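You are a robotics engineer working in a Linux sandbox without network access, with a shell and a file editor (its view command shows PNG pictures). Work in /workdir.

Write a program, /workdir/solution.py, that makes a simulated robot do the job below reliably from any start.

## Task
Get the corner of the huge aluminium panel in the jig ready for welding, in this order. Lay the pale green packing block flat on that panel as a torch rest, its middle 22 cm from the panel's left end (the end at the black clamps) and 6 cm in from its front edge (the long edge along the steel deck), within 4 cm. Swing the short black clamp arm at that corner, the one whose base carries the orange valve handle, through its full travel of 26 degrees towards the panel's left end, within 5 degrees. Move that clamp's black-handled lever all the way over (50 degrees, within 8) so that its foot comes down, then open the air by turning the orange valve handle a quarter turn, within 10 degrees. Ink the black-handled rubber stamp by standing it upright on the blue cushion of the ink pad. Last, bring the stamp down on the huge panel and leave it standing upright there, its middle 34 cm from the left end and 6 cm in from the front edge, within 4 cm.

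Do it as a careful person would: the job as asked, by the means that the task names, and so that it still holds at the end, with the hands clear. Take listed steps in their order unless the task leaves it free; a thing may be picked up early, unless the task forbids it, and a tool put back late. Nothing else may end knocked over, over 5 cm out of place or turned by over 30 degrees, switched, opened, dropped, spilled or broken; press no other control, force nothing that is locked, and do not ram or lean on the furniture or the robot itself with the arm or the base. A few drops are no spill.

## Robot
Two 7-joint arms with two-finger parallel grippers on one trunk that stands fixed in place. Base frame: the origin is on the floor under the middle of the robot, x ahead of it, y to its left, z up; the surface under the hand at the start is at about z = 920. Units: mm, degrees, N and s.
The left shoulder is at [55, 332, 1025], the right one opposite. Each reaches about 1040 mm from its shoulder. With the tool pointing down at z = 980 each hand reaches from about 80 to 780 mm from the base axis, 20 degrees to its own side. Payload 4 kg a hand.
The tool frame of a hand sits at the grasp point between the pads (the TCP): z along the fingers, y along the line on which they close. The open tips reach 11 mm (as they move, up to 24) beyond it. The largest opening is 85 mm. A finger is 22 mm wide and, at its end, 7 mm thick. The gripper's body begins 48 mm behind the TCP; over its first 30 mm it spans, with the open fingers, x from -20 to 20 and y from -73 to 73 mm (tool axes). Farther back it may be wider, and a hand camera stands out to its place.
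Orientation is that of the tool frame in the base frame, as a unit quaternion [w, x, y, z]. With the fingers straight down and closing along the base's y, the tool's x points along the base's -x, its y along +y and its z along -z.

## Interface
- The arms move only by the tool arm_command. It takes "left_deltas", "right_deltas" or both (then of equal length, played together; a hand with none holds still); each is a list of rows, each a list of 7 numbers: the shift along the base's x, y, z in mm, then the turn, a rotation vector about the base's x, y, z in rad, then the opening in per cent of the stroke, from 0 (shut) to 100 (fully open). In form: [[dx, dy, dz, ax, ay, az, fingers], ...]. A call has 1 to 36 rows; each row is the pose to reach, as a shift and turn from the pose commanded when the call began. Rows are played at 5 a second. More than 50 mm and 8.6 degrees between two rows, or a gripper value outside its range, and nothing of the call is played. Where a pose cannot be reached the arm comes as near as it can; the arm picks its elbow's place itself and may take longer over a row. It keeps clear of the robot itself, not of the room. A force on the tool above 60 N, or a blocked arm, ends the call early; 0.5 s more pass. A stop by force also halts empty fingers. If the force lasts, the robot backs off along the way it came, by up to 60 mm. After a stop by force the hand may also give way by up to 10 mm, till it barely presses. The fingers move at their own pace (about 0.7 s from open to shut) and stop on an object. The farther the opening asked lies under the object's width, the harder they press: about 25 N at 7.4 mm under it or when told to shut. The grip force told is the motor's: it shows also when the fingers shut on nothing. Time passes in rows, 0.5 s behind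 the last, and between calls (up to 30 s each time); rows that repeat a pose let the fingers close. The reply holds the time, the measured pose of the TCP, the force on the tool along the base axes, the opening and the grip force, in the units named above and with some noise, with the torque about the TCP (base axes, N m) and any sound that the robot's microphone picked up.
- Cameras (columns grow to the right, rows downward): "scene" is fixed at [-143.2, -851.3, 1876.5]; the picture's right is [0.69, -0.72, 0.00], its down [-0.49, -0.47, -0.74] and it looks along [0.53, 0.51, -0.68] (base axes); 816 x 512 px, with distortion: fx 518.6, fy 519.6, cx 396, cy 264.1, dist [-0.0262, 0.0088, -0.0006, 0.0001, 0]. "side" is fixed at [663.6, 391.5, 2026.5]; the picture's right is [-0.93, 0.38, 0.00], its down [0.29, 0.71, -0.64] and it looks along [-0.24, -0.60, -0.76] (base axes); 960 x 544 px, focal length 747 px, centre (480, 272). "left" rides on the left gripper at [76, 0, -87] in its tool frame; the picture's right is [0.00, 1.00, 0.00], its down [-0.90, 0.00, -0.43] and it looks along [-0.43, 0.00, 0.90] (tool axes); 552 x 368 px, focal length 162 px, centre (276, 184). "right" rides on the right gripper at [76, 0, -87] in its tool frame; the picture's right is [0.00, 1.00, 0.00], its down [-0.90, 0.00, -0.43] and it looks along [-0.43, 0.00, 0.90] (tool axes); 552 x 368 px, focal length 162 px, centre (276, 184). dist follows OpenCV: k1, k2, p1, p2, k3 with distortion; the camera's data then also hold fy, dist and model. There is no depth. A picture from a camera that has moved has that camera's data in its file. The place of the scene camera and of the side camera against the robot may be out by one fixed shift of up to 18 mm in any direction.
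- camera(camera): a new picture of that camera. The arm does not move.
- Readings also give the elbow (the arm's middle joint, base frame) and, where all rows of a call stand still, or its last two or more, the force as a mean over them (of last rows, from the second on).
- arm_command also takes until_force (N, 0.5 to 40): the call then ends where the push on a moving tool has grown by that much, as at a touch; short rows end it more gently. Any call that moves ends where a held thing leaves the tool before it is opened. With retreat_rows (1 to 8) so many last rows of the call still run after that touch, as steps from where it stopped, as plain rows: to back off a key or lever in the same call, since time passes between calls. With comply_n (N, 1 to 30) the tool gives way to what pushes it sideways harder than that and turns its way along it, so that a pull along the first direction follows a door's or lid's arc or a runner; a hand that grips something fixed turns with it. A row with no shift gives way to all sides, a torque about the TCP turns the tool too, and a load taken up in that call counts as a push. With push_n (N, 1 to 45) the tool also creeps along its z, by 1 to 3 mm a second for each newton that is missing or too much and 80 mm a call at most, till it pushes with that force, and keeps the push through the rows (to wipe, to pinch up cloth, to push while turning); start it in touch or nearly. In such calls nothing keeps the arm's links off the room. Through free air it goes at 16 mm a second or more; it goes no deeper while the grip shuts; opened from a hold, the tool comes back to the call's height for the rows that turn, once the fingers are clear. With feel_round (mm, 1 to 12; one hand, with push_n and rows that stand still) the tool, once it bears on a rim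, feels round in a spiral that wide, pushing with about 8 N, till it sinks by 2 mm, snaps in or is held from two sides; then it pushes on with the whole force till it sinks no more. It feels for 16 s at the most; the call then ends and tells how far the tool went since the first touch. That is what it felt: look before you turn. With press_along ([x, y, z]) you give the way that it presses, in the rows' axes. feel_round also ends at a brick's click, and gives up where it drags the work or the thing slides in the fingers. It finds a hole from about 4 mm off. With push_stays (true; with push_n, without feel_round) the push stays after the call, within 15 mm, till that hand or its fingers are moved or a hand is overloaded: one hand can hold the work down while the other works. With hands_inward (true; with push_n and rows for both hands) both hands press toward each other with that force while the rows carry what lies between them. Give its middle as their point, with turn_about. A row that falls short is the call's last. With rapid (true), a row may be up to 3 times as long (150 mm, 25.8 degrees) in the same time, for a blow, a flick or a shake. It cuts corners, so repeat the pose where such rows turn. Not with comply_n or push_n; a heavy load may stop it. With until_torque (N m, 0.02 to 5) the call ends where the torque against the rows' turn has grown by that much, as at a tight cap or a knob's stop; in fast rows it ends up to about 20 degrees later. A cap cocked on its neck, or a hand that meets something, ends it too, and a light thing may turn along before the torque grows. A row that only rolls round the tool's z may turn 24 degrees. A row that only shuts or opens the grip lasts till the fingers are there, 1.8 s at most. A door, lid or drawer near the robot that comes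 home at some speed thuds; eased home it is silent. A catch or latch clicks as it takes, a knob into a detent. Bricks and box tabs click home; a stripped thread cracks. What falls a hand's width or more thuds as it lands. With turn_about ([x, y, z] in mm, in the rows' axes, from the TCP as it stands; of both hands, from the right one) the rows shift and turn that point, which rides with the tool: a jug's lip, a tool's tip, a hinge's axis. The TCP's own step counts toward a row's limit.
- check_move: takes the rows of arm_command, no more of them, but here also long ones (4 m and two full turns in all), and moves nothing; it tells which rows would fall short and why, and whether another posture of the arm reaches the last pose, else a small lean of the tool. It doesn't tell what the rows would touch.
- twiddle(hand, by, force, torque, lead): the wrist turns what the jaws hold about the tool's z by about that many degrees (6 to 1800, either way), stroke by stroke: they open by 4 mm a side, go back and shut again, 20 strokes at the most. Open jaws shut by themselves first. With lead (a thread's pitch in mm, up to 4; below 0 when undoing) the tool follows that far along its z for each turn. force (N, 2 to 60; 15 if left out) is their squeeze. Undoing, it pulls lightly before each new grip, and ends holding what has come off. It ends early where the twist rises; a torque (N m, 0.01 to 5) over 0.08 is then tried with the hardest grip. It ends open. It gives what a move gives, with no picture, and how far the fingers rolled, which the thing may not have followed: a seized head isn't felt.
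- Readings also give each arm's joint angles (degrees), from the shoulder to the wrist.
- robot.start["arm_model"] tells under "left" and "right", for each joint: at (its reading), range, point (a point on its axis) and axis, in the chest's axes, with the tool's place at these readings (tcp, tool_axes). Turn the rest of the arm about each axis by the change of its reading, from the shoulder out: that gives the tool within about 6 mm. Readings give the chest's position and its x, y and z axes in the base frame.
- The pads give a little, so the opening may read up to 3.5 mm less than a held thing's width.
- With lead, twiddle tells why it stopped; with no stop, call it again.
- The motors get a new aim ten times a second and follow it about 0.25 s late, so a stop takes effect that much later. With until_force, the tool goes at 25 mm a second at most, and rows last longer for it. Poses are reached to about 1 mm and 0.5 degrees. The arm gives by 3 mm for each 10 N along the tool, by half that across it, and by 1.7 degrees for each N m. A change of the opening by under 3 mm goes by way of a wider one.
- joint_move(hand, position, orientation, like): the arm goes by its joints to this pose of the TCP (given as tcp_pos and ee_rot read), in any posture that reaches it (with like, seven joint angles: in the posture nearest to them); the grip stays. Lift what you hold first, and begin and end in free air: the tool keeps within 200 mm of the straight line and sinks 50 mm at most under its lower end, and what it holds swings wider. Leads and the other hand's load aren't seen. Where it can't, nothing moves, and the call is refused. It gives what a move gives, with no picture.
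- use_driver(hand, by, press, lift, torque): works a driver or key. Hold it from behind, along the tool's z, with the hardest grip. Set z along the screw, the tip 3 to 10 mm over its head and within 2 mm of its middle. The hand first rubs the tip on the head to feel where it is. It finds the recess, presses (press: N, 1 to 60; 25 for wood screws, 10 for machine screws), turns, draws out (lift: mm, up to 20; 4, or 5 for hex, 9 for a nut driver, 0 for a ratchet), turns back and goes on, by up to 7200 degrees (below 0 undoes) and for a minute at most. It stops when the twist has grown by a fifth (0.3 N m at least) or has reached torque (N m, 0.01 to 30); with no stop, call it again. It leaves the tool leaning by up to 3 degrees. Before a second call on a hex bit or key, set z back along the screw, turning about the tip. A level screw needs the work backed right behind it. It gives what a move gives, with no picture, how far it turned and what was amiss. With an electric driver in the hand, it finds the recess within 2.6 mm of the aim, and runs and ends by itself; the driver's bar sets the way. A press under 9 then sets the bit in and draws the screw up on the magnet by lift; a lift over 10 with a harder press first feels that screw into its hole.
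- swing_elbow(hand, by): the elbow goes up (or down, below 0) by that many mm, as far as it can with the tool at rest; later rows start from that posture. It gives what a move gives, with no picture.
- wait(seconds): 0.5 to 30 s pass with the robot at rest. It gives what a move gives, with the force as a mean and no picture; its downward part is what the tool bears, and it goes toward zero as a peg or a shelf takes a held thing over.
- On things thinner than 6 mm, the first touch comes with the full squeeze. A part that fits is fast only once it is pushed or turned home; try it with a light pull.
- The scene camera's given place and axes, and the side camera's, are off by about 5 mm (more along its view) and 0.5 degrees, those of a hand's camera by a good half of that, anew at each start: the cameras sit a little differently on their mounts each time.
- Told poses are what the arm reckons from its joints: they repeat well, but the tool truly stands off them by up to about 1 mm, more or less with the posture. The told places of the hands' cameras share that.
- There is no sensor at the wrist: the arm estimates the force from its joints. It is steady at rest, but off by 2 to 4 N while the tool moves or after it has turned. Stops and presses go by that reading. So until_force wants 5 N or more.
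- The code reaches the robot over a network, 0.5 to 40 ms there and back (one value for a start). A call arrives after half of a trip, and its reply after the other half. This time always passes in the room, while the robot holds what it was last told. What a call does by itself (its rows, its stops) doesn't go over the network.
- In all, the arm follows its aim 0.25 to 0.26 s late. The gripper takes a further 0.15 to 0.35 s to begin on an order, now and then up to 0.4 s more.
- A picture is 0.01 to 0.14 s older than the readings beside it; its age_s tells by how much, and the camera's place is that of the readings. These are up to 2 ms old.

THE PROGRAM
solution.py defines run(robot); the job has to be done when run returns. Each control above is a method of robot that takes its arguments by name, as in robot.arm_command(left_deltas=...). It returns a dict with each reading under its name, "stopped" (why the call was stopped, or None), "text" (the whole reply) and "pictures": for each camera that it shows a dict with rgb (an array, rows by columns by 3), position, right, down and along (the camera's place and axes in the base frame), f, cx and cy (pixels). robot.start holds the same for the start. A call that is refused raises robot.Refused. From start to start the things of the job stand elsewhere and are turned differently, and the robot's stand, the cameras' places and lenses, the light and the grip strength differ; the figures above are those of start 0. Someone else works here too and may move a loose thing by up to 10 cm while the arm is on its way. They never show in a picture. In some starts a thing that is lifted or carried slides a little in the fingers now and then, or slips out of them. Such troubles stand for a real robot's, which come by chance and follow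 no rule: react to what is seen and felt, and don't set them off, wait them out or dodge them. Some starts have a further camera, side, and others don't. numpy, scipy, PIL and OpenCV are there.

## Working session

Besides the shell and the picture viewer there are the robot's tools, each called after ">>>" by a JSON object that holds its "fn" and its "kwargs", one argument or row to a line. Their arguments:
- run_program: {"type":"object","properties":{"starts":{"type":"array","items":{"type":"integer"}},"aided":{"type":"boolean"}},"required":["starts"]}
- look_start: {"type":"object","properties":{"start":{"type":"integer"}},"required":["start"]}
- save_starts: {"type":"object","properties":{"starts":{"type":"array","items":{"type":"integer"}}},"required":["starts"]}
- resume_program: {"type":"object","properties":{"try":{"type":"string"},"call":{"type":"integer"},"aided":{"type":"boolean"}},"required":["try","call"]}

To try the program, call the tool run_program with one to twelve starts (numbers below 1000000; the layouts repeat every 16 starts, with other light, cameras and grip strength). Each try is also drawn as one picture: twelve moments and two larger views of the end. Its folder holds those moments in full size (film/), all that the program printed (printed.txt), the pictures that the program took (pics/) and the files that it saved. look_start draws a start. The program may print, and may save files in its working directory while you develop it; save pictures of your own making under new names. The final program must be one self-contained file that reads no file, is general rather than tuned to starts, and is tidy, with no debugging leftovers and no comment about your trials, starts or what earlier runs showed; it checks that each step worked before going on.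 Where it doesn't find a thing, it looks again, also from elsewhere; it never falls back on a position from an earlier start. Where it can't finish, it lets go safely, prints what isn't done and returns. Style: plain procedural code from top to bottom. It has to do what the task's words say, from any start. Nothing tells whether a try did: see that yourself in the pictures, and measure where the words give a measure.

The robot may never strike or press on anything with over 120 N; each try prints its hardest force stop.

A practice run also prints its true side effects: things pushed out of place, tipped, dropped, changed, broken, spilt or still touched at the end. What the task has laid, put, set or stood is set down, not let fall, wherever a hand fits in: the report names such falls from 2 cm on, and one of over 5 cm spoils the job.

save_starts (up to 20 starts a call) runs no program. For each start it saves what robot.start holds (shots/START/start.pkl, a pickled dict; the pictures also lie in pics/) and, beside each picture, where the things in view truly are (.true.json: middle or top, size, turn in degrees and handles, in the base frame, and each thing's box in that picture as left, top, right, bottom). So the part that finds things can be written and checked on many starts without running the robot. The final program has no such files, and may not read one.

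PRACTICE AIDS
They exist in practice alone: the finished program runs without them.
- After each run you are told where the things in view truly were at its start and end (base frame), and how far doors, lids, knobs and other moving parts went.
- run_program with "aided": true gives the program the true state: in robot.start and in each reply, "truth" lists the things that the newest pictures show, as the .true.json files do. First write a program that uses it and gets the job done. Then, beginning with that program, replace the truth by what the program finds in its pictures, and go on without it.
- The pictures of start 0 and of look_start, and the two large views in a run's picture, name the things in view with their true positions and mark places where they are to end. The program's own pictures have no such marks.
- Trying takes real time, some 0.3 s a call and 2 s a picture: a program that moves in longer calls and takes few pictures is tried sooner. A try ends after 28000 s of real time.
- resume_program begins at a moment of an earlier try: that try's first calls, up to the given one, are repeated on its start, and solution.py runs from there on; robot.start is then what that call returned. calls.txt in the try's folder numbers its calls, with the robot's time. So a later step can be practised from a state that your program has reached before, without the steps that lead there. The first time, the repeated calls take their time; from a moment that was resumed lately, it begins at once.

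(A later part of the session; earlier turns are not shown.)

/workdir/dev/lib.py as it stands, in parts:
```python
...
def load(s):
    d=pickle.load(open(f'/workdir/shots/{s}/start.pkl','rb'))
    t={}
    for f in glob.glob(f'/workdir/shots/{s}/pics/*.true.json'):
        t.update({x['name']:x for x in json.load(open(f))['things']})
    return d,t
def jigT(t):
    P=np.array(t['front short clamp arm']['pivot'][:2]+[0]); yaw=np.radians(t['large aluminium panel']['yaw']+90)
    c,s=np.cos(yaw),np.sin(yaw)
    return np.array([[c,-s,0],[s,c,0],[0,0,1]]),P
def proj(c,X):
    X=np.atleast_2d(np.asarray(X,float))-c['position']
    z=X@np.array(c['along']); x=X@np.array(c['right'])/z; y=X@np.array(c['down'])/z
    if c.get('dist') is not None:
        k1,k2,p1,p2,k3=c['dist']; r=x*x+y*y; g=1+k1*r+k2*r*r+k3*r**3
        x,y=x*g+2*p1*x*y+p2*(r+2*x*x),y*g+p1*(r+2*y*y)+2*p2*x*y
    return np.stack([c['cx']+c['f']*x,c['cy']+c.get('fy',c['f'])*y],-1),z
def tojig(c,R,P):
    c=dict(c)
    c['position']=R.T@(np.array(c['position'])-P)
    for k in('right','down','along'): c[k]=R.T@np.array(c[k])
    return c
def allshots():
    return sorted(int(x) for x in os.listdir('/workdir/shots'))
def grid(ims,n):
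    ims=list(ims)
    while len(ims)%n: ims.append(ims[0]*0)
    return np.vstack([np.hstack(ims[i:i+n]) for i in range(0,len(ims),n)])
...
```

View /workdir/dev/c.png

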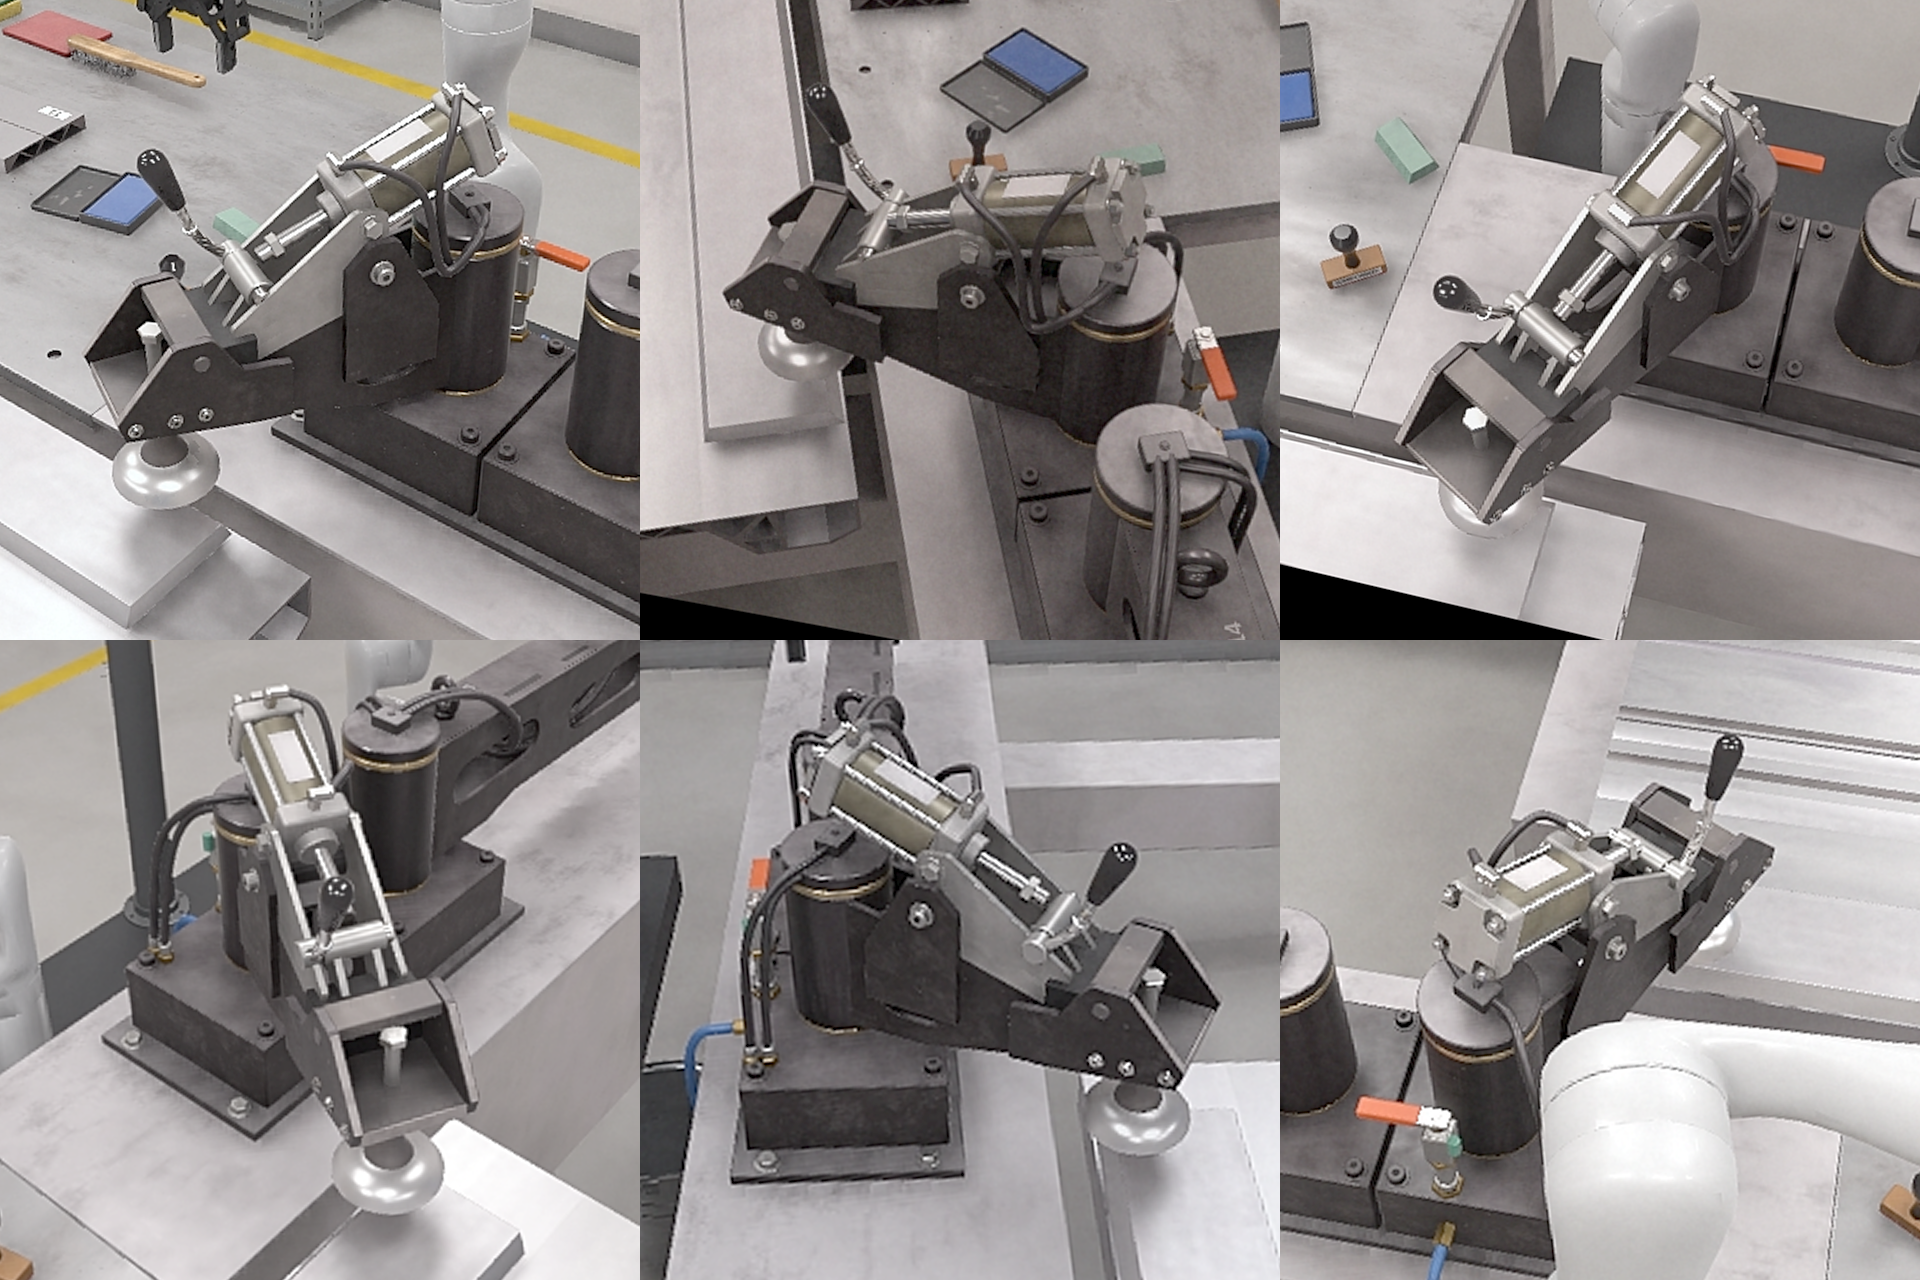

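```bash
cd /workdir && cat > dev/kin.py <<'E'
import numpy as np
from scipy.spatial.transform import Rotation as Rot
UP=np.array([0,0,1.])
def unit(v): 
    v=np.asarray(v,float); return v/np.linalg.norm(v,axis=-1,keepdims=True)
def make_arm(start,hand):
    m=start['arm_model'][hand]; C=np.array(start['chest axes']).T; c=np.array(start['chest position'])
    return dict(hand=hand,at=np.radians(m['at']),range=np.radians(m['range']),point=np.array(m['point'])@C.T+c,
      axis=unit(np.array(m['axis'])@C.T),tcp=C@m['tcp']+c,R=Rot.from_matrix(C@np.array(m['tool_axes']).T).as_matrix())
def fk(arm,q):
    q=np.atleast_2d(q); n=len(q); R=np.tile(np.eye(3),(n,1,1)); t=np.zeros((n,3)); P=np.zeros((n,7,3)); A=np.zeros((n,7,3))
    for j in range(7):
        p,a=arm['point'][j],arm['axis'][j]
        P[:,j]=R@p+t; A[:,j]=R@a
        K=np.cross(np.eye(3),a); d=(q[:,j]-arm['at'][j])[:,None,None]
        R=R@(np.eye(3)+np.sin(d)*K+(1-np.cos(d))*(K@K)); t=P[:,j]-R@p
    return R@arm['tcp']+t,R@arm['R'],P,A
def swivel(P):
    n=unit(P[:,5]-P[:,1]); e=P[:,3]-P[:,1]; l=unit(np.cross(UP,n)); u=np.cross(n,l)
    return np.arctan2((e*l).sum(1),(e*u).sum(1))
def ik(arm,p,R,q,sw=None,it=40):
    q=np.array(np.atleast_2d(q),float)
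    for i in range(it):
        t,Rt,P,A=fk(arm,q)
        e=np.hstack([(p-t)/300,Rot.from_matrix(R@Rt.transpose(0,2,1)).as_rotvec()])
        J=np.concatenate([np.cross(A,t[:,None]-P)/300,A],2).transpose(0,2,1)
        E=e
        if sw is not None:
            n=unit(P[:,5]-P[:,1]); l=unit(np.cross(UP,n)); u=np.cross(n,l); s=np.broadcast_to(sw,len(q))[:,None]
            m=l*np.cos(s)-u*np.sin(s)
            Je=(np.cross(A,P[:,3:4]-P)*m[:,None]).sum(2)/300; Je[:,3:]=0
            Jw=(np.cross(A,P[:,5:6]-P)*m[:,None]).sum(2)/300; Jw[:,5:]=0
            k=((P[:,3]-P[:,1])*n).sum(1)/np.linalg.norm(P[:,5]-P[:,1],axis=1)
            J=np.concatenate([J,(Je-k[:,None]*Jw)[:,None]],1); E=np.hstack([e,-((P[:,3]-P[:,1])*m).sum(1,keepdims=True)/300])
        dq=(J.transpose(0,2,1)@np.linalg.solve(J@J.transpose(0,2,1)+1e-3*np.eye(J.shape[1]),E[...,None]))[...,0]
        dq*=np.minimum(1,0.4/np.maximum(np.abs(dq).max(1,keepdims=True),1e-9))
        q=np.clip(q+dq,arm['range'][:,0],arm['range'][:,1])
    return q,np.linalg.norm(e,axis=1)*300
def frame(z,x):
    z=unit(z); x=unit(np.asarray(x,float)-np.dot(x,z)*z); return np.column_stack([x,np.cross(z,x),z])
def quat(R): return [float(v) for v in np.roll(Rot.from_matrix(R).as_quat(),1)]
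def pose(r,hand): return np.array(r[hand+'_tcp_pos']),Rot.from_quat(np.roll(r[hand+'_ee_rot'],-1)).as_matrix()
def line(robot,r,hand,p,R,grip=100,step=40,**kw):
    p0,R0=pose(r,hand); d=np.array(p)-p0; w=Rot.from_matrix(R@R0.T).as_rotvec()
    n=int(max(1,np.ceil(np.linalg.norm(d)/step),np.ceil(np.linalg.norm(w)/0.13)))
    rows=[[*map(float,d*(i/n)),*map(float,w*(i/n)),grip] for i in range(1,n+1)]
    return robot.arm_command(**{hand+'_deltas':rows},**kw)
E
cat > dev/exp1.py <<'E'
def run(robot):
    import time
    r=robot.start; arm=make_arm(r,'right')
    t={x['name']:x for x in r['truth']}
    P=np.array(t['front short clamp arm']['pivot'][:2]+[0])
    D=frame([0,0,-1],[-1,0,0])
    p0,_=pose(r,'right')
    def go(p,R,pic=True):
        nonlocal r
        t0=time.time()
        r=line(robot,r,'right',p,R)
        q=np.radians(r['right_joint angles']); f=fk(arm,q)
        print(np.round(p),r['clock'],r['stopped'],r['right_tcp_pos'],r['right_joint angles'],r['right_elbow'],'fk',f[0].round(1),f[2][0,3].round(),'sw',np.degrees(swivel(f[2])).round(1),list(r['pictures']),round(time.time()-t0,1))
        if pic: robot.camera(camera='right')
    go([p0[0],p0[1],1250],D)
    print(r['text']); print(r.keys())
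    go(P+[-30,-450,1130],D)
    go(P+[250,-400,1130],D)
    go(P+[100,-400,1200],frame([0.3,0.6,-0.6],[0,0,1]))
    go(P+[50,-300,1350],frame([0.3,0.3,-0.9],[0,0,1]))
    go(P+[200,-150,1330],frame([0.5,0,-0.9],[0,0,1]))
    go(P+[0,0,1320],frame([0.2,0.2,-0.9],[0,0,1]))
    go(P+[-130,40,1320],frame([0.0,0.1,-0.9],[0,1,0]))
    go(P+[-140,50,1170],frame([0.0,0.1,-0.9],[0,1,0]))
    go(P+[-140,50,1170],frame([0.0,0.0,-0.9],[-1,0,0]))
    go(P+[-130,40,1340],frame([0.0,0.1,-0.9],[0,1,0]),False)
    q=np.radians(r['right_joint angles'])
    for sw in (0,0.4,-0.4):
        p=np.array([350,-500,1330.]);R=frame([0.3,0,-1],[0,0,1])
        qq,e=ik(arm,p,R,np.radians([30,10,0,90,0,70,-90]),sw)
        print('want',np.degrees(qq).round(1),e)
        r=robot.joint_move(hand='right',position=list(p),orientation=quat(R),like=[float(v) for v in np.degrees(qq[0])])
        print(r['text'])
    print(robot.check_move(right_deltas=[[300,0,0,0,0,0,100],[600,0,0,0,0,0,100]]))
E
cat dev/kin.py dev/exp1.py > solution.py
```

```text
(no output)
```

>>> {"fn": "run_program", "kwargs": {
  "starts": [2],
  "aided": true
}}

```text
start 2: the program ran to its end; ended at 38 s after 25 calls; force stops 0; side effects: none; picture: runs/004_start2/film.png
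truly, at the start (base frame, mm): packing block middle [210.0, -573.0, 928.0], turned -146.0 degrees; large aluminium panel middle [1600.0, -1700.0, 895.0], turned -90.0 degrees; front short clamp arm middle [414.0, -240.0, 1123.0], turned to -26.0 degrees (shut 0.0, open -26.0); front short clamp lever middle [528.0, -343.0, 1215.0], turned to 0.0 degrees (shut 0.0, open 50.0); orange air valve lever middle [265.0, -153.0, 1111.0], turned to 0.0 degrees (shut 0.0, open 90.0); rubber stamp middle [396.0, -596.0, 957.0], turned -29.0 degrees; ink pad top [344.0, -712.0, 934.0], turned -127.0 degrees; front long clamp arm middle [348.0, 249.0, 1099.0], turned to 0.0 degrees (shut 0.0, open -55.0); ink pad middle [373.0, -734.0, 928.0], turned -127.0 degrees; front long clamp lever middle [384.0, 588.0, 1233.0], turned to 0.0 degrees (shut 0.0, open 70.0); front long clamp foot middle [348.0, 683.0, 1005.0], slid to 0.0 (shut 0.0, open 44.0); wire brush middle [-41.0, -968.0, 940.0], turned -90.0 degrees; aluminium test panel middle [190.0, -1060.0, 931.0], turned -87.0 degrees
truly, at the end (base frame, mm): packing block middle [210.0, -573.0, 928.0], turned -146.0 degrees; large aluminium panel middle [1600.0, -1700.0, 895.0], turned -90.0 degrees; front short clamp arm middle [414.0, -240.0, 1123.0], turned to -26.0 degrees (shut 0.0, open -26.0); front short clamp lever middle [528.0, -343.0, 1215.0], turned to 0.1 degrees (shut 0.0, open 50.0); orange air valve lever middle [265.0, -153.0, 1111.0], turned to 0.0 degrees (shut 0.0, open 90.0); rubber stamp middle [396.0, -596.0, 957.0], turned -29.0 degrees; ink pad top [344.0, -712.0, 934.0], turned -127.0 degrees; front long clamp arm middle [348.0, 249.0, 1099.0], turned to 0.0 degrees (shut 0.0, open -55.0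); front long clamp lever middle [384.0, 588.0, 1233.0], turned to 0.0 degrees (shut 0.0, open 70.0); front long clamp foot middle [348.0, 683.0, 1005.0], slid to 0.0 (shut 0.0, open 44.0); front short clamp foot middle [587.0, -334.0, 1006.0], slid to 0.1 (shut 0.0, open 44.0)
truly, parts that move: front short clamp arm turns from 0 (shut) to -26 (open) degrees: -26 at the start, -26 to -26 on the way, -26 at the end; front short clamp lever turns from 0 (shut) to 50 (open) degrees: 0 at the start, 0 to 0.1 on the way, 0.1 at the end; orange air valve lever turns from 0 (shut) to 90 (open) degrees: 0 at the start, 0 to 0 on the way, 0 at the end; front long clamp arm turns from 0 (shut) to -55 (open) degrees: 0 at the start, 0 to 0 on the way, 0 at the end; front long clamp lever turns from 0 (shut) to 70 (open) degrees: 0 at the start, 0 to 0 on the way, 0 at the end; front long clamp foot slides from 0 (shut) to 44 (open) mm: 0 at the start, 0 to 0 on the way, 0 at the end; front short clamp foot slides from 0 (shut) to 44 (open) mm: 0 at the start, 0 to 0.1 on the way, 0.1 at the end
 0.2, 1024.9]
chest axes: [[1.0, 0.0, 0.0], [0.0, 1.0, 0.0], [0.0, 0.0, 1.0]]
stops so far: 1
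{'stopped': None, 'text': 'right hand would fall short: row 1, 2 (row 1: joint 6 at its end (1 is at the shoulder); short by 137.0 mm and 0.0 degrees; no clear posture reaches the last pose from here)', 'right hand would fall short': 'row 1, 2 (row 1: joint 6 at its end (1 is at the shoulder); short by 137.0 mm and 0.0 degrees; no clear posture reaches the last pose from here)', 'truth': [{'name': 'packing block', 'centre': [210.0, -573.0, 928.0], 'size': [72.0, 40.0, 16.0], 'yaw': -146.0, 'tilt': 0, 'foot_top_z': [920.0, 936.0]}, {'name': 'large aluminium panel', 'centre': [1600.0, -1700.0, 895.0], 'size': [3000.0, 2072.0, 95.0], 'yaw': -90.0, 'tilt': 0, 'foot_top_z': [848.0, 943.0]}, {'name': 'front short clamp arm', 'centre': [414.0, -240.0, 1123.0], 'handles': [[568.0, -324.0, 1126.0]], 'moves': 'turns', 'axis': [0.0, 0.0, 1.0], 'pivot': [339.0, -200.0, 1086.0], 'now': -26.0, 'shut_open': [0.0, -26.0]}, {'name': 'front short clamp lever', 'centre': [528.0, -343.0, 1215.0], 'handles': [[545.0, -353.0, 1251.0]], 'moves': 'turns', 'axis': [0.48, 0.88, 0.0], 'pivot': [497.0, -327.0, 1163.0], 'now': 0.1, 'shut_open': [0.0, 50.0]}, {'name': 'orange air valve lever', 'centre': [265.0, -153.0, 1111.0], 'handles': [[265.0, -141.0, 1112.0]], 'moves': 'turns', 'axis': [0.0, 0.0, 1.0], 'pivot': [265.0, -181.0, 1112.0], 'now': 0.0, 'shut_open': [0.0, 90.0]}, {'name': 'rubber stamp', 'centre': [396.0, -596.0, 957.0], 'size': [62.0, 28.0, 75.0], 'yaw': -29.0, 'tilt': 0, 'foot_top_z': [920.0, 995.0], 'handles': [[396.0, -596.0, 980.0]]}, {'name': 'ink pad', 'top': [344.0, -712.0, 934.0], 'size': [96.0, 58.0], 'yaw': -127.0}, {'name': 'front long clamp arm', 'centre': [348.0, 249.0, 1099.0], 'handles': [[348.0, 662.0, 1126.0]], 'moves': 'turns', 'axis': [0.0, 0.0, 1.0], 'pivot': [348.0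, -32.0, 1086.0], 'now': 0.0, 'shut_open': [0.0, -55.0]}, {'name': 'front long clamp lever', 'centre': [384.0, 588.0, 1233.0], 'handles': [[384.0, 575.0, 1292.0]], 'moves': 'turns', 'axis': [-1.0, 0.0, 0.0], 'pivot': [384.0, 600.0, 1145.0], 'now': 0.0, 'shut_open': [0.0, 70.0]}, {'name': 'front long clamp foot', 'centre': [348.0, 683.0, 1005.0], 'moves': 'slides', 'axis': [0.0, 0.0, -1.0], 'now': 0.0, 'shut_open': [0.0, 44.0]}, {'name': 'front short clamp foot', 'centre': [587.0, -334.0, 1006.0], 'moves': 'slides', 'axis': [0.0, 0.0, -1.0], 'now': 0.1, 'shut_open': [0.0, 44.0]}], 'pictures': {}}
```

```bash
cd /workdir && ls runs/004_start2 runs/004_start2/*/; cut -c1-420 runs/004_start2/printed.txt | grep -v '^left_\|^chest'; cut -c1-200 runs/004_start2/calls.txt
```

```text
runs/004_start2:
calls.txt
film
film.png
pics
printed.txt
solution.py

runs/004_start2/film/:
00_0s.png
01_6s.png
02_6s.png
03_12s.png
04_12s.png
05_17s.png
06_17s.png
07_29s.png
08_29s.png
09_35s.png
10_35s.png
11_38s.png

runs/004_start2/pics/:
000_left.json
000_left.png
000_right.json
000_right.png
000_scene.json
000_scene.png
000_side.json
000_side.png
002_right.json
002_right.png
004_right.json
004_right.png
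007_right.json
007_right.png
009_right.json
009_right.png
011_right.json
011_right.png
013_right.json
013_right.png
016_right.json
016_right.png
018_right.json
018_right.png
020_right.json
020_right.png
022_right.json
022_right.png
[ 169. -662. 1250.] 1.4 None [169.7, -662.6, 1250.1] [-58.7, 7.7, 16.8, 60.5, -2.3, 112.0, -105.5] [86.0, -383.0, 1440.9] fk [[ 169.6 -662.2 1250.1]] [  85. -383. 1442.] sw [3.8] [] 1.7
clock: 1.4
right_tcp_pos: [169.7, -662.6, 1250.1]
right_ee_rot: [0.0, 0.0, 1.0, -0.001]
right_wrist_force: [0.3, -0.4, -0.1]
right_ft_torque: [0.11, 0.14, 0.02]
right_finger_gap: 85.1
right_gripper_force: 0.1
right_joint angles: [-58.7, 7.7, 16.8, 60.5, -2.3, 112.0, -105.5]
right_elbow: [86.0, -383.0, 1440.9]
right joints allow a turn about the tool's z of: [70.0, -280.0]
dict_keys(['stopped', 'text', 'clock', 'left_tcp_pos', 'left_ee_rot', 'left_wrist_force', 'left_ft_torque', 'left_finger_gap', 'left_gripper_force', 'left_joint angles', 'left_elbow', 'right_tcp_pos', 'right_ee_rot', 'right_wrist_force', 'right_ft_torque', 'right_finger_gap', 'right_gripper_force', 'right_joint angles', 'right_elbow', "right joints allow a turn about the tool's z of", 'chest position', 'chest axes', 
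[ 309. -650. 1130.] 3.0 None [308.7, -648.8, 1130.0] [-44.2, 12.4, 10.4, 77.1, -2.0, 90.9, -125.6] [122.1, -397.0, 1436.2] fk [[ 308.8 -648.9 1129.6]] [ 122. -398. 1436.] sw [2.8] [] 1.7
[ 589. -600. 1130.] 6.0 None [589.0, -601.5, 1129.7] [-26.3, 46.5, 6.1, 20.0, -5.2, 113.5, -151.6] [332.0, -470.0, 1314.0] fk [[ 589.4 -600.8 1129.8]] [ 332. -470. 1314.] sw [2.3] [] 3.0
[ 439. -600. 1200.] 7.7 None [579.6, -599.8, 1132.8] [-28.9, 48.3, -2.2, 15.9, -0.3, 117.9, -158.6] [332.3, -486.0, 1305.0] fk [[ 579.5 -600.  1132.9]] [ 332. -486. 1305.] sw [-6.] [] 1.6
[ 389. -500. 1350.] 8.7 None [566.9, -594.5, 1143.2] [-29.8, 45.5, -2.2, 19.7, -1.9, 117.3, -165.7] [316.9, -483.9, 1320.1] fk [[ 566.9 -594.1 1143.3]] [ 318. -484. 1320.] sw [-5.1] [] 1.1
[ 539. -350. 1330.] 10.0 None [563.8, -577.3, 1153.4] [-28.2, 43.5, 7.5, 21.8, -12.6, 117.8, -175.5] [313.0, -471.9, 1329.0] fk [[ 563.5 -577.4 1153.7]] [ 313. -472. 1330.] sw [3.7] [] 1.6
[ 339. -200. 1320.] 11.5 None [543.4, -543.6, 1166.8] [-13.4, 38.2, 47.5, 35.7, -37.2, 117.2, -175.2] [315.1, -397.9, 1353.1] fk [[ 543.6 -543.9 1167. ]] [ 315. -398. 1353.] sw [35.5] [] 1.4
[ 209. -160. 1320.] 12.7 None [488.2, -481.5, 1189.5] [9.6, 32.3, 76.7, 54.6, -40.8, 117.4, -175.2] [288.2, -302.1, 1376.9] fk [[ 488.  -481.7 1189.3]] [ 289. -302. 1377.] sw [49.1] [] 1.4
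[ 199. -150. 1170.] 13.9 None [438.8, -427.0, 1184.7] [30.3, 32.9, 100.7, 69.9, -41.0, 117.6, -175.3] [267.9, -223.0, 1375.1] fk [[ 439.  -427.2 1184.7]] [ 268. -223. 1375.] sw [59.] [] 1.1
[ 199. -150. 1170.] 16.1 stopped in row 9 (right hand): the arm was blocked; the commanded pose is now the measured one [318.8, -301.5, 1183.1] [90.3, 34.2, 141.9, 93.9, -28.4, 107.2, -155.1] [76.0, -90.1, 1370.9] fk [[ 318.9 -301.1 1183. ]] [  76.  -90. 1371.] sw [66.] [] 2.5
[ 209. -160. 1340.] 17.3 None [285.5, -286.1, 1213.5] [91.3, 35.4, 143.8, 87.3, -24.5, 116.3, -175.2] [71.0, -83.0, 1366.0] fk [[ 285.9 -284.8 1213.5]] [  71.  -83. 1366.] sw [74.6] [] 1.5
want [[-38.9   0.8   1.7  54.1 -11.7 111.9  35. ]] [0.01510083]
clock: 28.6
right_tcp_pos: [349.9, -499.6, 1329.9]
right_ee_rot: [-0.001, 0.989, 0.0, 0.145]
right_wrist_force: [-1.1, -1.7, 0.6]
right_ft_torque: [0.77, 0.31, 0.75]
right_finger_gap: 85.1
right_gripper_force: 0.0
right_joint angles: [-21.7, 0.3, 19.2, 54.7, -11.9, 111.9, 35.1]
right_elbow: [62.1, -337.0, 1445.9]
stops so far: 1
want [[-156.4   -8.2  -93.7   52.5  -25.7  116.3   48.4]] [3.51761827e-13]
clock: 35.2
right_tcp_pos: [350.2, -499.9, 1330.1]
right_ee_rot: [0.001, 0.989, 0.0, 0.147]
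right_wrist_force: [-1.4, -0.7, -0.1]
right_ft_torque: [0.53, 0.3, 0.77]
right_finger_gap: 85.1
right_gripper_force: 0.0
right_joint angles: [-154.8, -9.1, -89.8, 52.8, -27.4, 116.6, 49.7]
right_elbow: [120.9, -287.8, 1438.9]
stops so far: 1
want [[-104.8   10.   -85.3   52.5    4.3  110.9   23. ]] [2.83220986e-13]
clock: 38.2
right_tcp_pos: [350.3, -500.2, 1329.7]
right_ee_rot: [0.001, 0.989, 0.001, 0.146]
right_wrist_force: [-1.6, -1.6, 0.8]
right_ft_torque: [0.71, 0.36, 0.64]
right_finger_gap: 85.1
right_gripper_force: 0.0
right_joint angles: [-105.2, 8.8, -82.9, 52.7, 2.2, 110.6, 24.7]
right_elbow: [33.9, -383.0, 1441.9]
stops so far: 1
{'stopped': None, 'text': 'right hand would fall short: row 1, 2 (row 1: joint 6 at its end (1 is at the shoulder); short by 137.0 mm and 0.0 degrees; no clear posture reaches the last pose from here)', 'right hand would fall short': 'row 1, 2 (row 1: joint 6 at its end (1 is at the shoulder); short by 137.0 mm and 0.0 degrees; no clear posture reaches the last pose from here)', 'truth': [{'name': 'packing block', 'c
1 1.4 s arm_command
2 1.4 s camera
3 3.0 s arm_command
4 3.0 s camera
5 6.0 s arm_command
6 6.0 s camera
7 7.7 s arm_command
8 7.8 s camera
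9 8.7 s arm_command
10 8.7 s camera
11 10.0 s arm_command
12 10.0 s camera
13 11.5 s arm_command
14 11.5 s camera
15 12.7 s arm_command
16 12.8 s camera
17 13.9 s arm_command
18 13.9 s camera
19 16.1 s arm_command
20 16.1 s camera
21 17.3 s arm_command
22 28.6 s joint_move
23 35.2 s joint_move
24 38.2 s joint_move
25 38.3 s check_move
```

View /workdir/runs/004_start2/film.png

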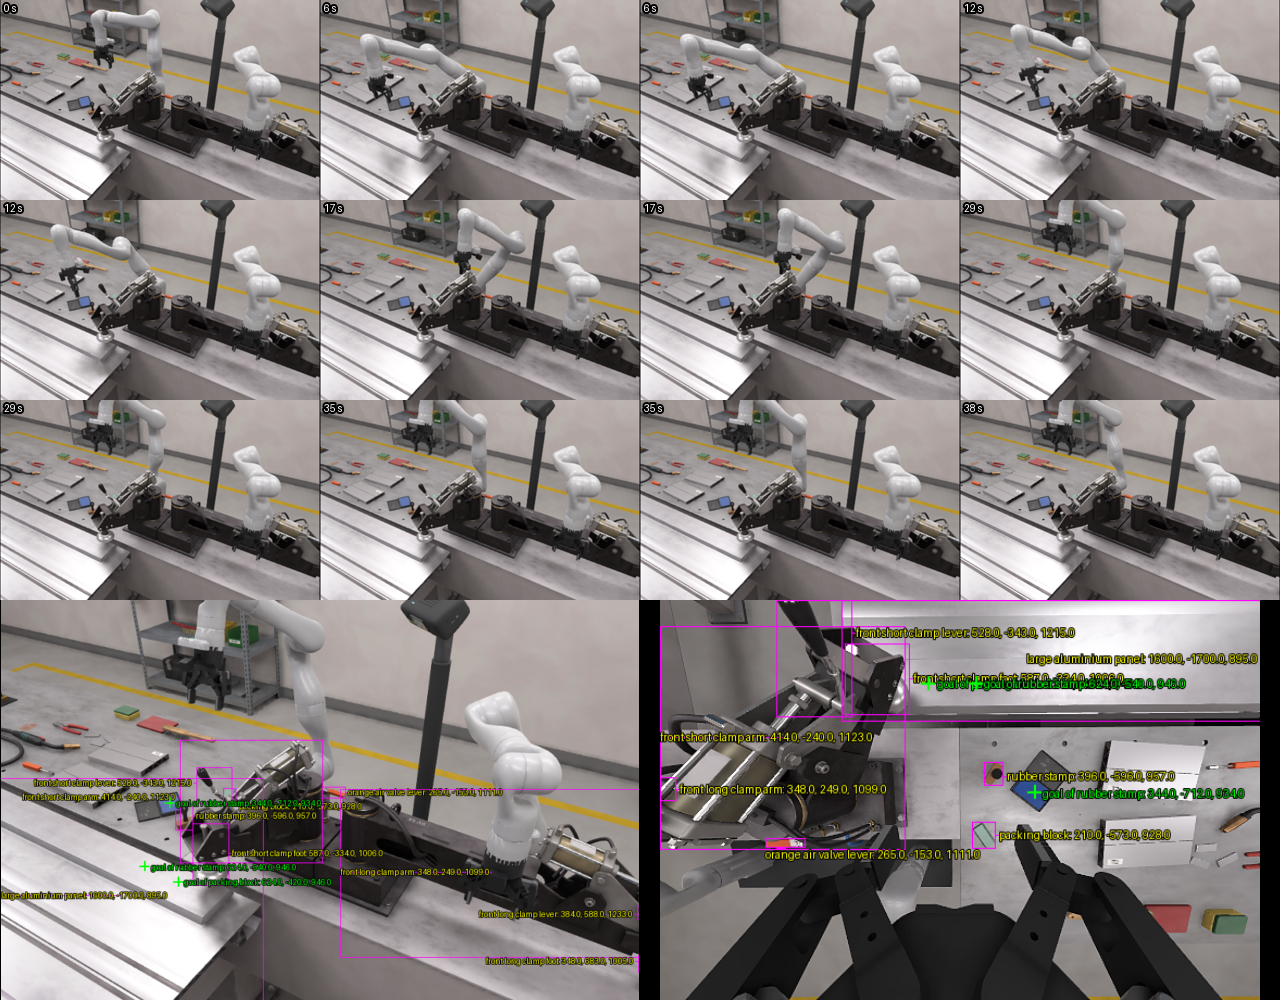

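```bash
cd /workdir && cat > dev/ba.py <<'E'
import sys; sys.path.insert(0,'/workdir/dev')
from lib import *
from scipy.spatial.transform import Rotation as Rot
from scipy.optimize import least_squares
from scipy.sparse import lil_matrix
cams=[];keys=[]
for s in allshots():
    d,t=load(s); R,P=jigT(t)
    for k in('scene','side'):
        if k in d['pictures']: cams.append(tojig(d['pictures'][k],R,P)); keys.append((s,k))
sift=cv2.SIFT_create(2500,contrastThreshold=0.015)
F=[]
for c in cams:
    g=cv2.cvtColor(c['rgb'],cv2.COLOR_RGB2GRAY); g=(255*(g/255.)**0.6).astype(np.uint8)
    sift=cv2.SIFT_create(2500,3,0.015,10,1.6,enable_precise_upscale=True)
    kp,de=sift.detectAndCompute(g,None); p=np.array([k.pt for k in kp])+0.5
    K=np.array([[c['f'],0,c['cx']],[0,c.get('fy',c['f']),c['cy']],[0,0,1]])
    n=cv2.undistortPoints(p[:,None],K,c.get('dist'))[:,0]
    F.append((np.c_[n,np.ones(len(n))],np.sqrt(de/de.sum(1,keepdims=True)).astype(np.float32)))
Rm=np.array([np.column_stack([c['right'],c['down'],c['along']]) for c in cams]); Cp=np.array([c['position'] for c in cams])
M=[]
for i in range(len(cams)):
    for j in range(i):
        if Rm[i][:,2]@Rm[j][:,2]<0.55: continue
        S=F[i][1]@F[j][1].T; b=S.argmax(1); s1=S.max(1); ok=S.argmax(0)[b]==np.arange(len(b)); S[np.arange(len(b)),b]=0; s2=S.max(1)
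        ok&=(2-2*s1)<0.65*(2-2*s2)
        a=np.nonzero(ok)[0]; b=b[a]
        r1=F[i][0][a]@Rm[i].T; r2=F[j][0][b]@Rm[j].T; n=np.cross(r1,r2); B=Cp[j]-Cp[i]
        dist=n@B/np.linalg.norm(n,axis=1); t1=(np.cross(B,r2)*n).sum(1)/(n*n).sum(1)
        k=(abs(dist)<55)&(t1>500)&(t1<3500)
        if k.sum()>=12: M+= [(i,x,j,y) for x,y in zip(a[k],b[k])]
print(len(M))
par={}
def find(x):
    while par.setdefault(x,x)!=x: par[x]=par[par[x]]; x=par[x]
    return x
for i,x,j,y in M: par[find((i,x))]=find((j,y))
T={}
for x in list(par): T.setdefault(find(x),[]).append(x)
T=[t for t in T.values() if len(t)>=4 and len({a for a,b in t})>=0.8*len(t)]
print(len(T))
ci=np.array([a for t in T for a,b in t]); pi=np.array([n for n,t in enumerate(T) for _ in t]); ob=np.array([F[a][0][b][:2] for t in T for a,b in t]); ff=np.array([c['f'] for c in cams])[ci]
X=[]
for t in T:
    A=np.zeros((3,3));bb=np.zeros(3)
    for a,b in t:
        r=Rm[a]@F[a][0][b]; r/=np.linalg.norm(r); Q=np.eye(3)-np.outer(r,r); A+=Q; bb+=Q@Cp[a]
    X.append(np.linalg.solve(A,bb))
X=np.array(X); nc=len(cams)
import scipy.sparse as sp, scipy.sparse.linalg as sl
dC=np.zeros((nc,6))
def res(dC,X):
    R=Rot.from_rotvec(dC[:,3:]).as_matrix()@Rm
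    v=np.einsum('nji,nj->ni',R[ci],X[pi]-(Cp+dC[:,:3])[ci]); return (v[:,:2]/v[:,2:]-ob)*ff[:,None]
sig=np.array([8,8,8,.007,.007,.007])
for it,sc in enumerate([8,6,4,3,2,2,1.5,1,1,1,1,.7,.7,.7,.7,.7]):
    r=res(dC,X); w=1/np.sqrt(1+(r*r).sum(1)/sc**2)/0.5; w*=1/np.sqrt(1+(r*r).sum(1)/(4*sc)**2); n=len(r)
    rows=[];cols=[];vals=[]
    for k in range(9):
        h=1e-5 if 3<=k<6 else 1e-2
        if k<6: d=dC.copy(); d[:,k]+=h; J=(res(d,X)-r)/h; col=ci*6+k
        else: d=X.copy(); d[:,k-6]+=h; J=(res(dC,d)-r)/h; col=nc*6+pi*3+k-6
        for a in range(2): rows.append(np.arange(n)*2+a); cols.append(col); vals.append(J[:,a]*w)
    J=sp.csr_matrix((np.concatenate(vals),(np.concatenate(rows),np.concatenate(cols))))
    pr=np.r_[np.tile(1/sig**2,nc),np.full(X.size,1e-4)]
    g=J.T@(r*w[:,None]).ravel(); g[:nc*6]+=(dC/sig**2).ravel()
    dx=sl.spsolve((J.T@J+sp.diags(pr)).tocsc(),-g); dC+=dx[:nc*6].reshape(-1,6); X+=dx[nc*6:].reshape(-1,3)
    print(it,np.median(np.linalg.norm(r,axis=1)))
print(dC[:,:3].std(0),np.degrees(dC[:,3:].std(0)),np.bincount(ci))
R=Rot.from_rotvec(dC[:,3:]).as_matrix()@Rm
pickle.dump({k:dict(position=Cp[i]+dC[i,:3],right=R[i][:,0],down=R[i][:,1],along=R[i][:,2]) for i,k in enumerate(keys)},open('dev/ba.pkl','wb'))
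for i,k in enumerate(keys): print(k,dC[i,:3].round(),np.degrees(dC[i,3:]).round(2),np.sum((ci==i)&(np.linalg.norm(r,axis=1)<1.5)),end=' | ')
E
time python3 dev/ba.py
```

```text
70510
3270
0 7.2787552652528165
1 2.0781156769391664
2 1.3853304946903862
3 1.0629983135490215
4 0.926455869543699
5 0.8267449987016425
6 0.7846857205754907
7 0.741241764466327
8 0.6972376795065951
9 0.6729729184708964
10 0.6568970707699217
11 0.648684447510069
12 0.6320476069367541
13 0.6216790625621528
14 0.6132824354668321
15 0.6068678775978221
[7.31980735 7.6063595  3.80489596] [0.23170368 0.21904151 0.27230511] [317 391 463 336 326 178 380 296 399 366 457 224 451 324 223 251 239 221
 430 322 138 186 250 318 462 453 470 481 429 257 443 168 247 201 475 236
 477 268 412 114 129 264 404 208 258 470 245 305 399 242 263 419 272 243
 499 306 529 271 350 214 402 143 545 169 512 384 469 354 500 263 432 465]
(0, 'scene') [11.  7. -1.] [ 0.21 -0.01 -0.66] 225 | (0, 'side') [ 6.  6. -1.] [ 0.11  0.11 -0.24] 271 | (1, 'scene') [ 7.  2. -1.] [-0.15  0.13 -0.13] 333 | (1, 'side') [8. 7. 4.] [ 0.09  0.17 -0.  ] 242 | (2, 'scene') [-14.   2.  -2.] [-0.11 -0.25 -0.19] 228 | (2, 'side') [-10.   8.  -2.] [ 0.09  0.18 -0.19] 111 | (3, 'scene') [ 0. -8. -2.] [-0.19  0.12  0.05] 291 | (3, 'side') [ 2. -6.  2.] [ 0.23 -0.   -0.05] 200 | (4, 'scene') [10. 13.  3.] [-0.12 -0.51 -0.12] 218 | (4, 'side') [ 7.  9. -1.] [0.13 0.02 0.04] 217 | (5, 'scene') [ -5. -11.   5.] [ 0.14  0.42 -0.37] 282 | (5, 'side') [-3. -9.  4.] [-0.12 -0.    0.1 ] 145 | (6, 'scene') [  5. -10.   7.] [0.   0.09 0.26] 317 | (6, 'side') [  5. -10.  -5.] [-0.12  0.01  0.21] 206 | (7, 'scene') [ 18.   7. -11.] [-0.09  0.24 -0.1 ] 112 | (7, 'side') [ 4. -2. -5.] [-0.18  0.27  0.25] 149 | (8, 'scene') [ 5. 11.  0.] [ 0.16 -0.02  0.77] 124 | (8, 'side')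 [6. 9. 4.] [ 0.12 -0.18 -0.03] 141 | (9, 'scene') [ 2. -5.  4.] [-0.28 -0.31 -0.9 ] 292 | (9, 'side') [7. 3. 1.] [0.46 0.06 0.17] 220 | (10, 'scene') [-13.  -6.  -2.] [-0.49 -0.41 -0.02] 79 | (10, 'side') [-8. -1. -5.] [-0.24  0.05 -0.2 ] 102 | (11, 'scene') [-6. 10.  3.] [ 0.4  -0.06 -0.36] 137 | (11, 'side') [-5.  9. -1.] [ 0.18  0.29 -0.04] 159 | (12, 'scene') [-5. -8. -4.] [-0.15 -0.08 -0.14] 343 | (12, 'side') [-12. -12.  -8.] [ 0.07  0.15 -0.04] 300 | (13, 'scene') [-6.  0. -4.] [ 0.06  0.01 -0.23] 326 | (13, 'side') [-8. -5.  3.] [ 0.04  0.05 -0.23] 319 | (14, 'scene') [ 2. 19.  6.] [-0.04 -0.03 -0.25] 262 | (14, 'side') [-0. 11.  2.] [-0.01  0.2   0.18] 162 | (15, 'scene') [10.  2.  6.] [-0.36 -0.29  0.2 ] 299 | (15, 'side') [9. 1. 1.] [-0.22  0.24 -0.01] 109 | (16, 'scene') [-4. 10. -2.] [ 0.14 -0.03  0.02] 141 | (16, 'side') [-5.  9.  2.] [0.19 0.21 0.15] 113 | (17, 'scene') [ 1. 11. -2.] [ 0.28 -0.15  0.36] 332 | (17, 'side') [-0. 11. -0.] [-0.19 -0.08  0.11] 152 | (18, 'scene') [10. -2. -1.] [ 0.33 -0.   -0.12] 350 | (18, 'side') [11.  0. -5.] [ 0.16 -0.12 -0.03] 138 | (19, 'scene') [11.  2.  4.] [ 0.02 -0.01 -0.01] 268 | (19, 'side') [ 9. -0. -2.] [-0.13  0.25  0.06] 49 | (20, 'scene') [ 0. -4. -8.] [-0.2   0.18  0.37] 67 | (20, 'side') [-0. -5. -8.] [-0.16 -0.31  0.05] 137 | (21, 'scene') [-7. -0.  2.] [-0.23  0.09  0.04] 264 | (21, 'side') [-8. -0.  4.] [-0.31 -0.24 -0.19] 108 | (22, 'scene') [ 4. -8. -6.] [0.4  0.26 0.24] 161 | (22, 'side') [  2. -14.  -4.] [0.07 0.24 0.13] 309 | (23, 'scene') [  4. -11.   4.] [-0.24 -0.15  0.28] 132 | (23, 'side') [-0. -8.  2.] [ 0.2   0.04 -0.21] 180 | (24, 'scene') [-11.   0.   3.] [-0.31 -0.35  0.01] 232 | (24, 'side') [-6. -2.  1.] [ 0.02 -0.02  0.04] 136 | (25, 'scene') [-3.  5.  6.] [-0.34  0.12  0.21] 159 | (25,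 'side') [-2. 11.  1.] [ 0.1  -0.43  0.17] 278 | (26, 'scene') [-4. 11. -2.] [-0.45  0.24 -0.19] 181 | (26, 'side') [-6.  6.  6.] [-0.11 -0.2   0.11] 138 | (27, 'scene') [-10.  -0.  -5.] [-0.38 -0.55 -0.48] 317 | (27, 'side') [-11.   6.  -0.] [ 0.03 -0.16  0.1 ] 192 | (28, 'scene') [-5. -7.  0.] [ 0.11  0.34 -0.33] 387 | (28, 'side') [ 5. -6.  3.] [-0.19 -0.11 -0.1 ] 198 | (29, 'scene') [ 8. -3.  5.] [ 0.48 -0.03  0.01] 228 | (29, 'side') [  4. -10.  -0.] [ 0.13  0.03 -0.16] 124 | (30, 'scene') [-7.  6. -2.] [-0.37  0.52  0.83] 235 | (30, 'side') [-9.  7. -1.] [ 0.08 -0.18  0.14] 65 | (31, 'scene') [ 5. -4.  6.] [ 0.61 -0.18  0.39] 403 | (31, 'side') [ 1. -7. -2.] [-0.09 -0.21  0.23] 101 | (33, 'scene') [-6. -9. -0.] [ 0.46 -0.24 -0.14] 375 | (33, 'side') [ 1. -9.  2.] [ 0.19 -0.22  0.06] 261 | (49, 'scene') [14. -3.  2.] [ 0.14 -0.15 -0.2 ] 292 | (49, 'side') [ 8. -7. -4.] [-0.    0.3  -0.52] 230 | (65, 'scene') [-9. -7.  1.] [0.17 0.33 0.07] 371 | (65, 'side') [-10.  -8.   0.] [-0.03  0.02 -0.29] 163 | (81, 'scene') [-2. -4. -1.] [-0.17 -0.14 -0.35] 267 | (81, 'side') [-0. -3.  2.] [ 0.03  0.05 -0.17] 322 | 
real	2m21.925s
user	2m31.355s
sys	0m5.046s
```

```bash
cd /workdir && cat >> dev/lib.py <<'E'
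def bacams():
    ba=pickle.load(open('/workdir/dev/ba.pkl','rb')); out={}
    for (s,k),v in ba.items():
        d,t=load(s); c=dict(d['pictures'][k]); c.update(v); out[s,k]=c
    return out
def ortho(cams,o,a,b,ra,rb,sc,tick=20,gamma=0.6,mode='median'):
    A,B=np.meshgrid(np.arange(ra[0],ra[1],1/sc),np.arange(rb[1],rb[0],-1/sc))
    X=(np.array(o)+A[...,None]*np.array(a)+B[...,None]*np.array(b)).reshape(-1,3)
    st=[]
    for c in cams:
        p,z=proj(c,X); p=(p-.5).reshape(*A.shape,2).astype(np.float32)
        im=c['rgb'].astype(np.float32); im=im/np.percentile(im,60,axis=(0,1)).astype(np.float32)*130
        st.append(cv2.remap(im,p[...,0],p[...,1],cv2.INTER_CUBIC,borderValue=(np.nan,)*3).astype(np.float16))
    acc=np.zeros(st[0].shape,np.float32); n=acc.copy()
    for x in st: acc+=np.nan_to_num(x); n+=np.isfinite(x)
    im=acc/np.maximum(n,1)
    im=np.ascontiguousarray((255*np.clip(im/255,0,1)**gamma).astype(np.uint8)[...,::-1])
    for x in range(int(np.ceil(ra[0]/tick))*tick,int(ra[1]),tick):
        u=int((x-ra[0])*sc); cv2.putText(im,str(x),(u-12,12),0,0.38,(0,0,255),1)
        for y in range(int(np.ceil(rb[0]/tick))*tick,int(rb[1]),tick):
            v=int((rb[1]-y)*sc); cv2.circle(im,(u,v),1,(0,255,255),-1); cv2.putText(im,str(y),(0,v+4),0,0.38,(0,0,255),1)
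    return im
E
cat > dev/o1.py <<'E'
import sys; sys.path.insert(0,'/workdir/dev')
from lib import *
C=bacams()
a=np.radians(-28.6); U=np.array([np.cos(a),np.sin(a),0]); V=np.array([-np.sin(a),np.cos(a),0]); Z=np.array([0,0,1.])
def sel(n,th): return [c for c in C.values() if (c['position']-[120,-60,1150])@n/np.linalg.norm(c['position']-[120,-60,1150])>th]
print(len(sel(V,.6)),len(sel(-V,.6)))
ims=[ortho(sel(V,.6),V*41,U,Z,(-80,360),(930,1310),2.2),ortho(sel(-V,.65),V*-38,U,Z,(-80,360),(930,1310),2.2),
ortho(sel(V,.6),V*0,U,Z,(-80,360),(930,1310),2.2),ortho(sel(-V,.65),V*-24,U,Z,(-80,360),(930,1310),2.2)]
cv2.imwrite('dev/c.png',grid(ims,2))
E
python3 dev/o1.py
```

```text
12 17
```

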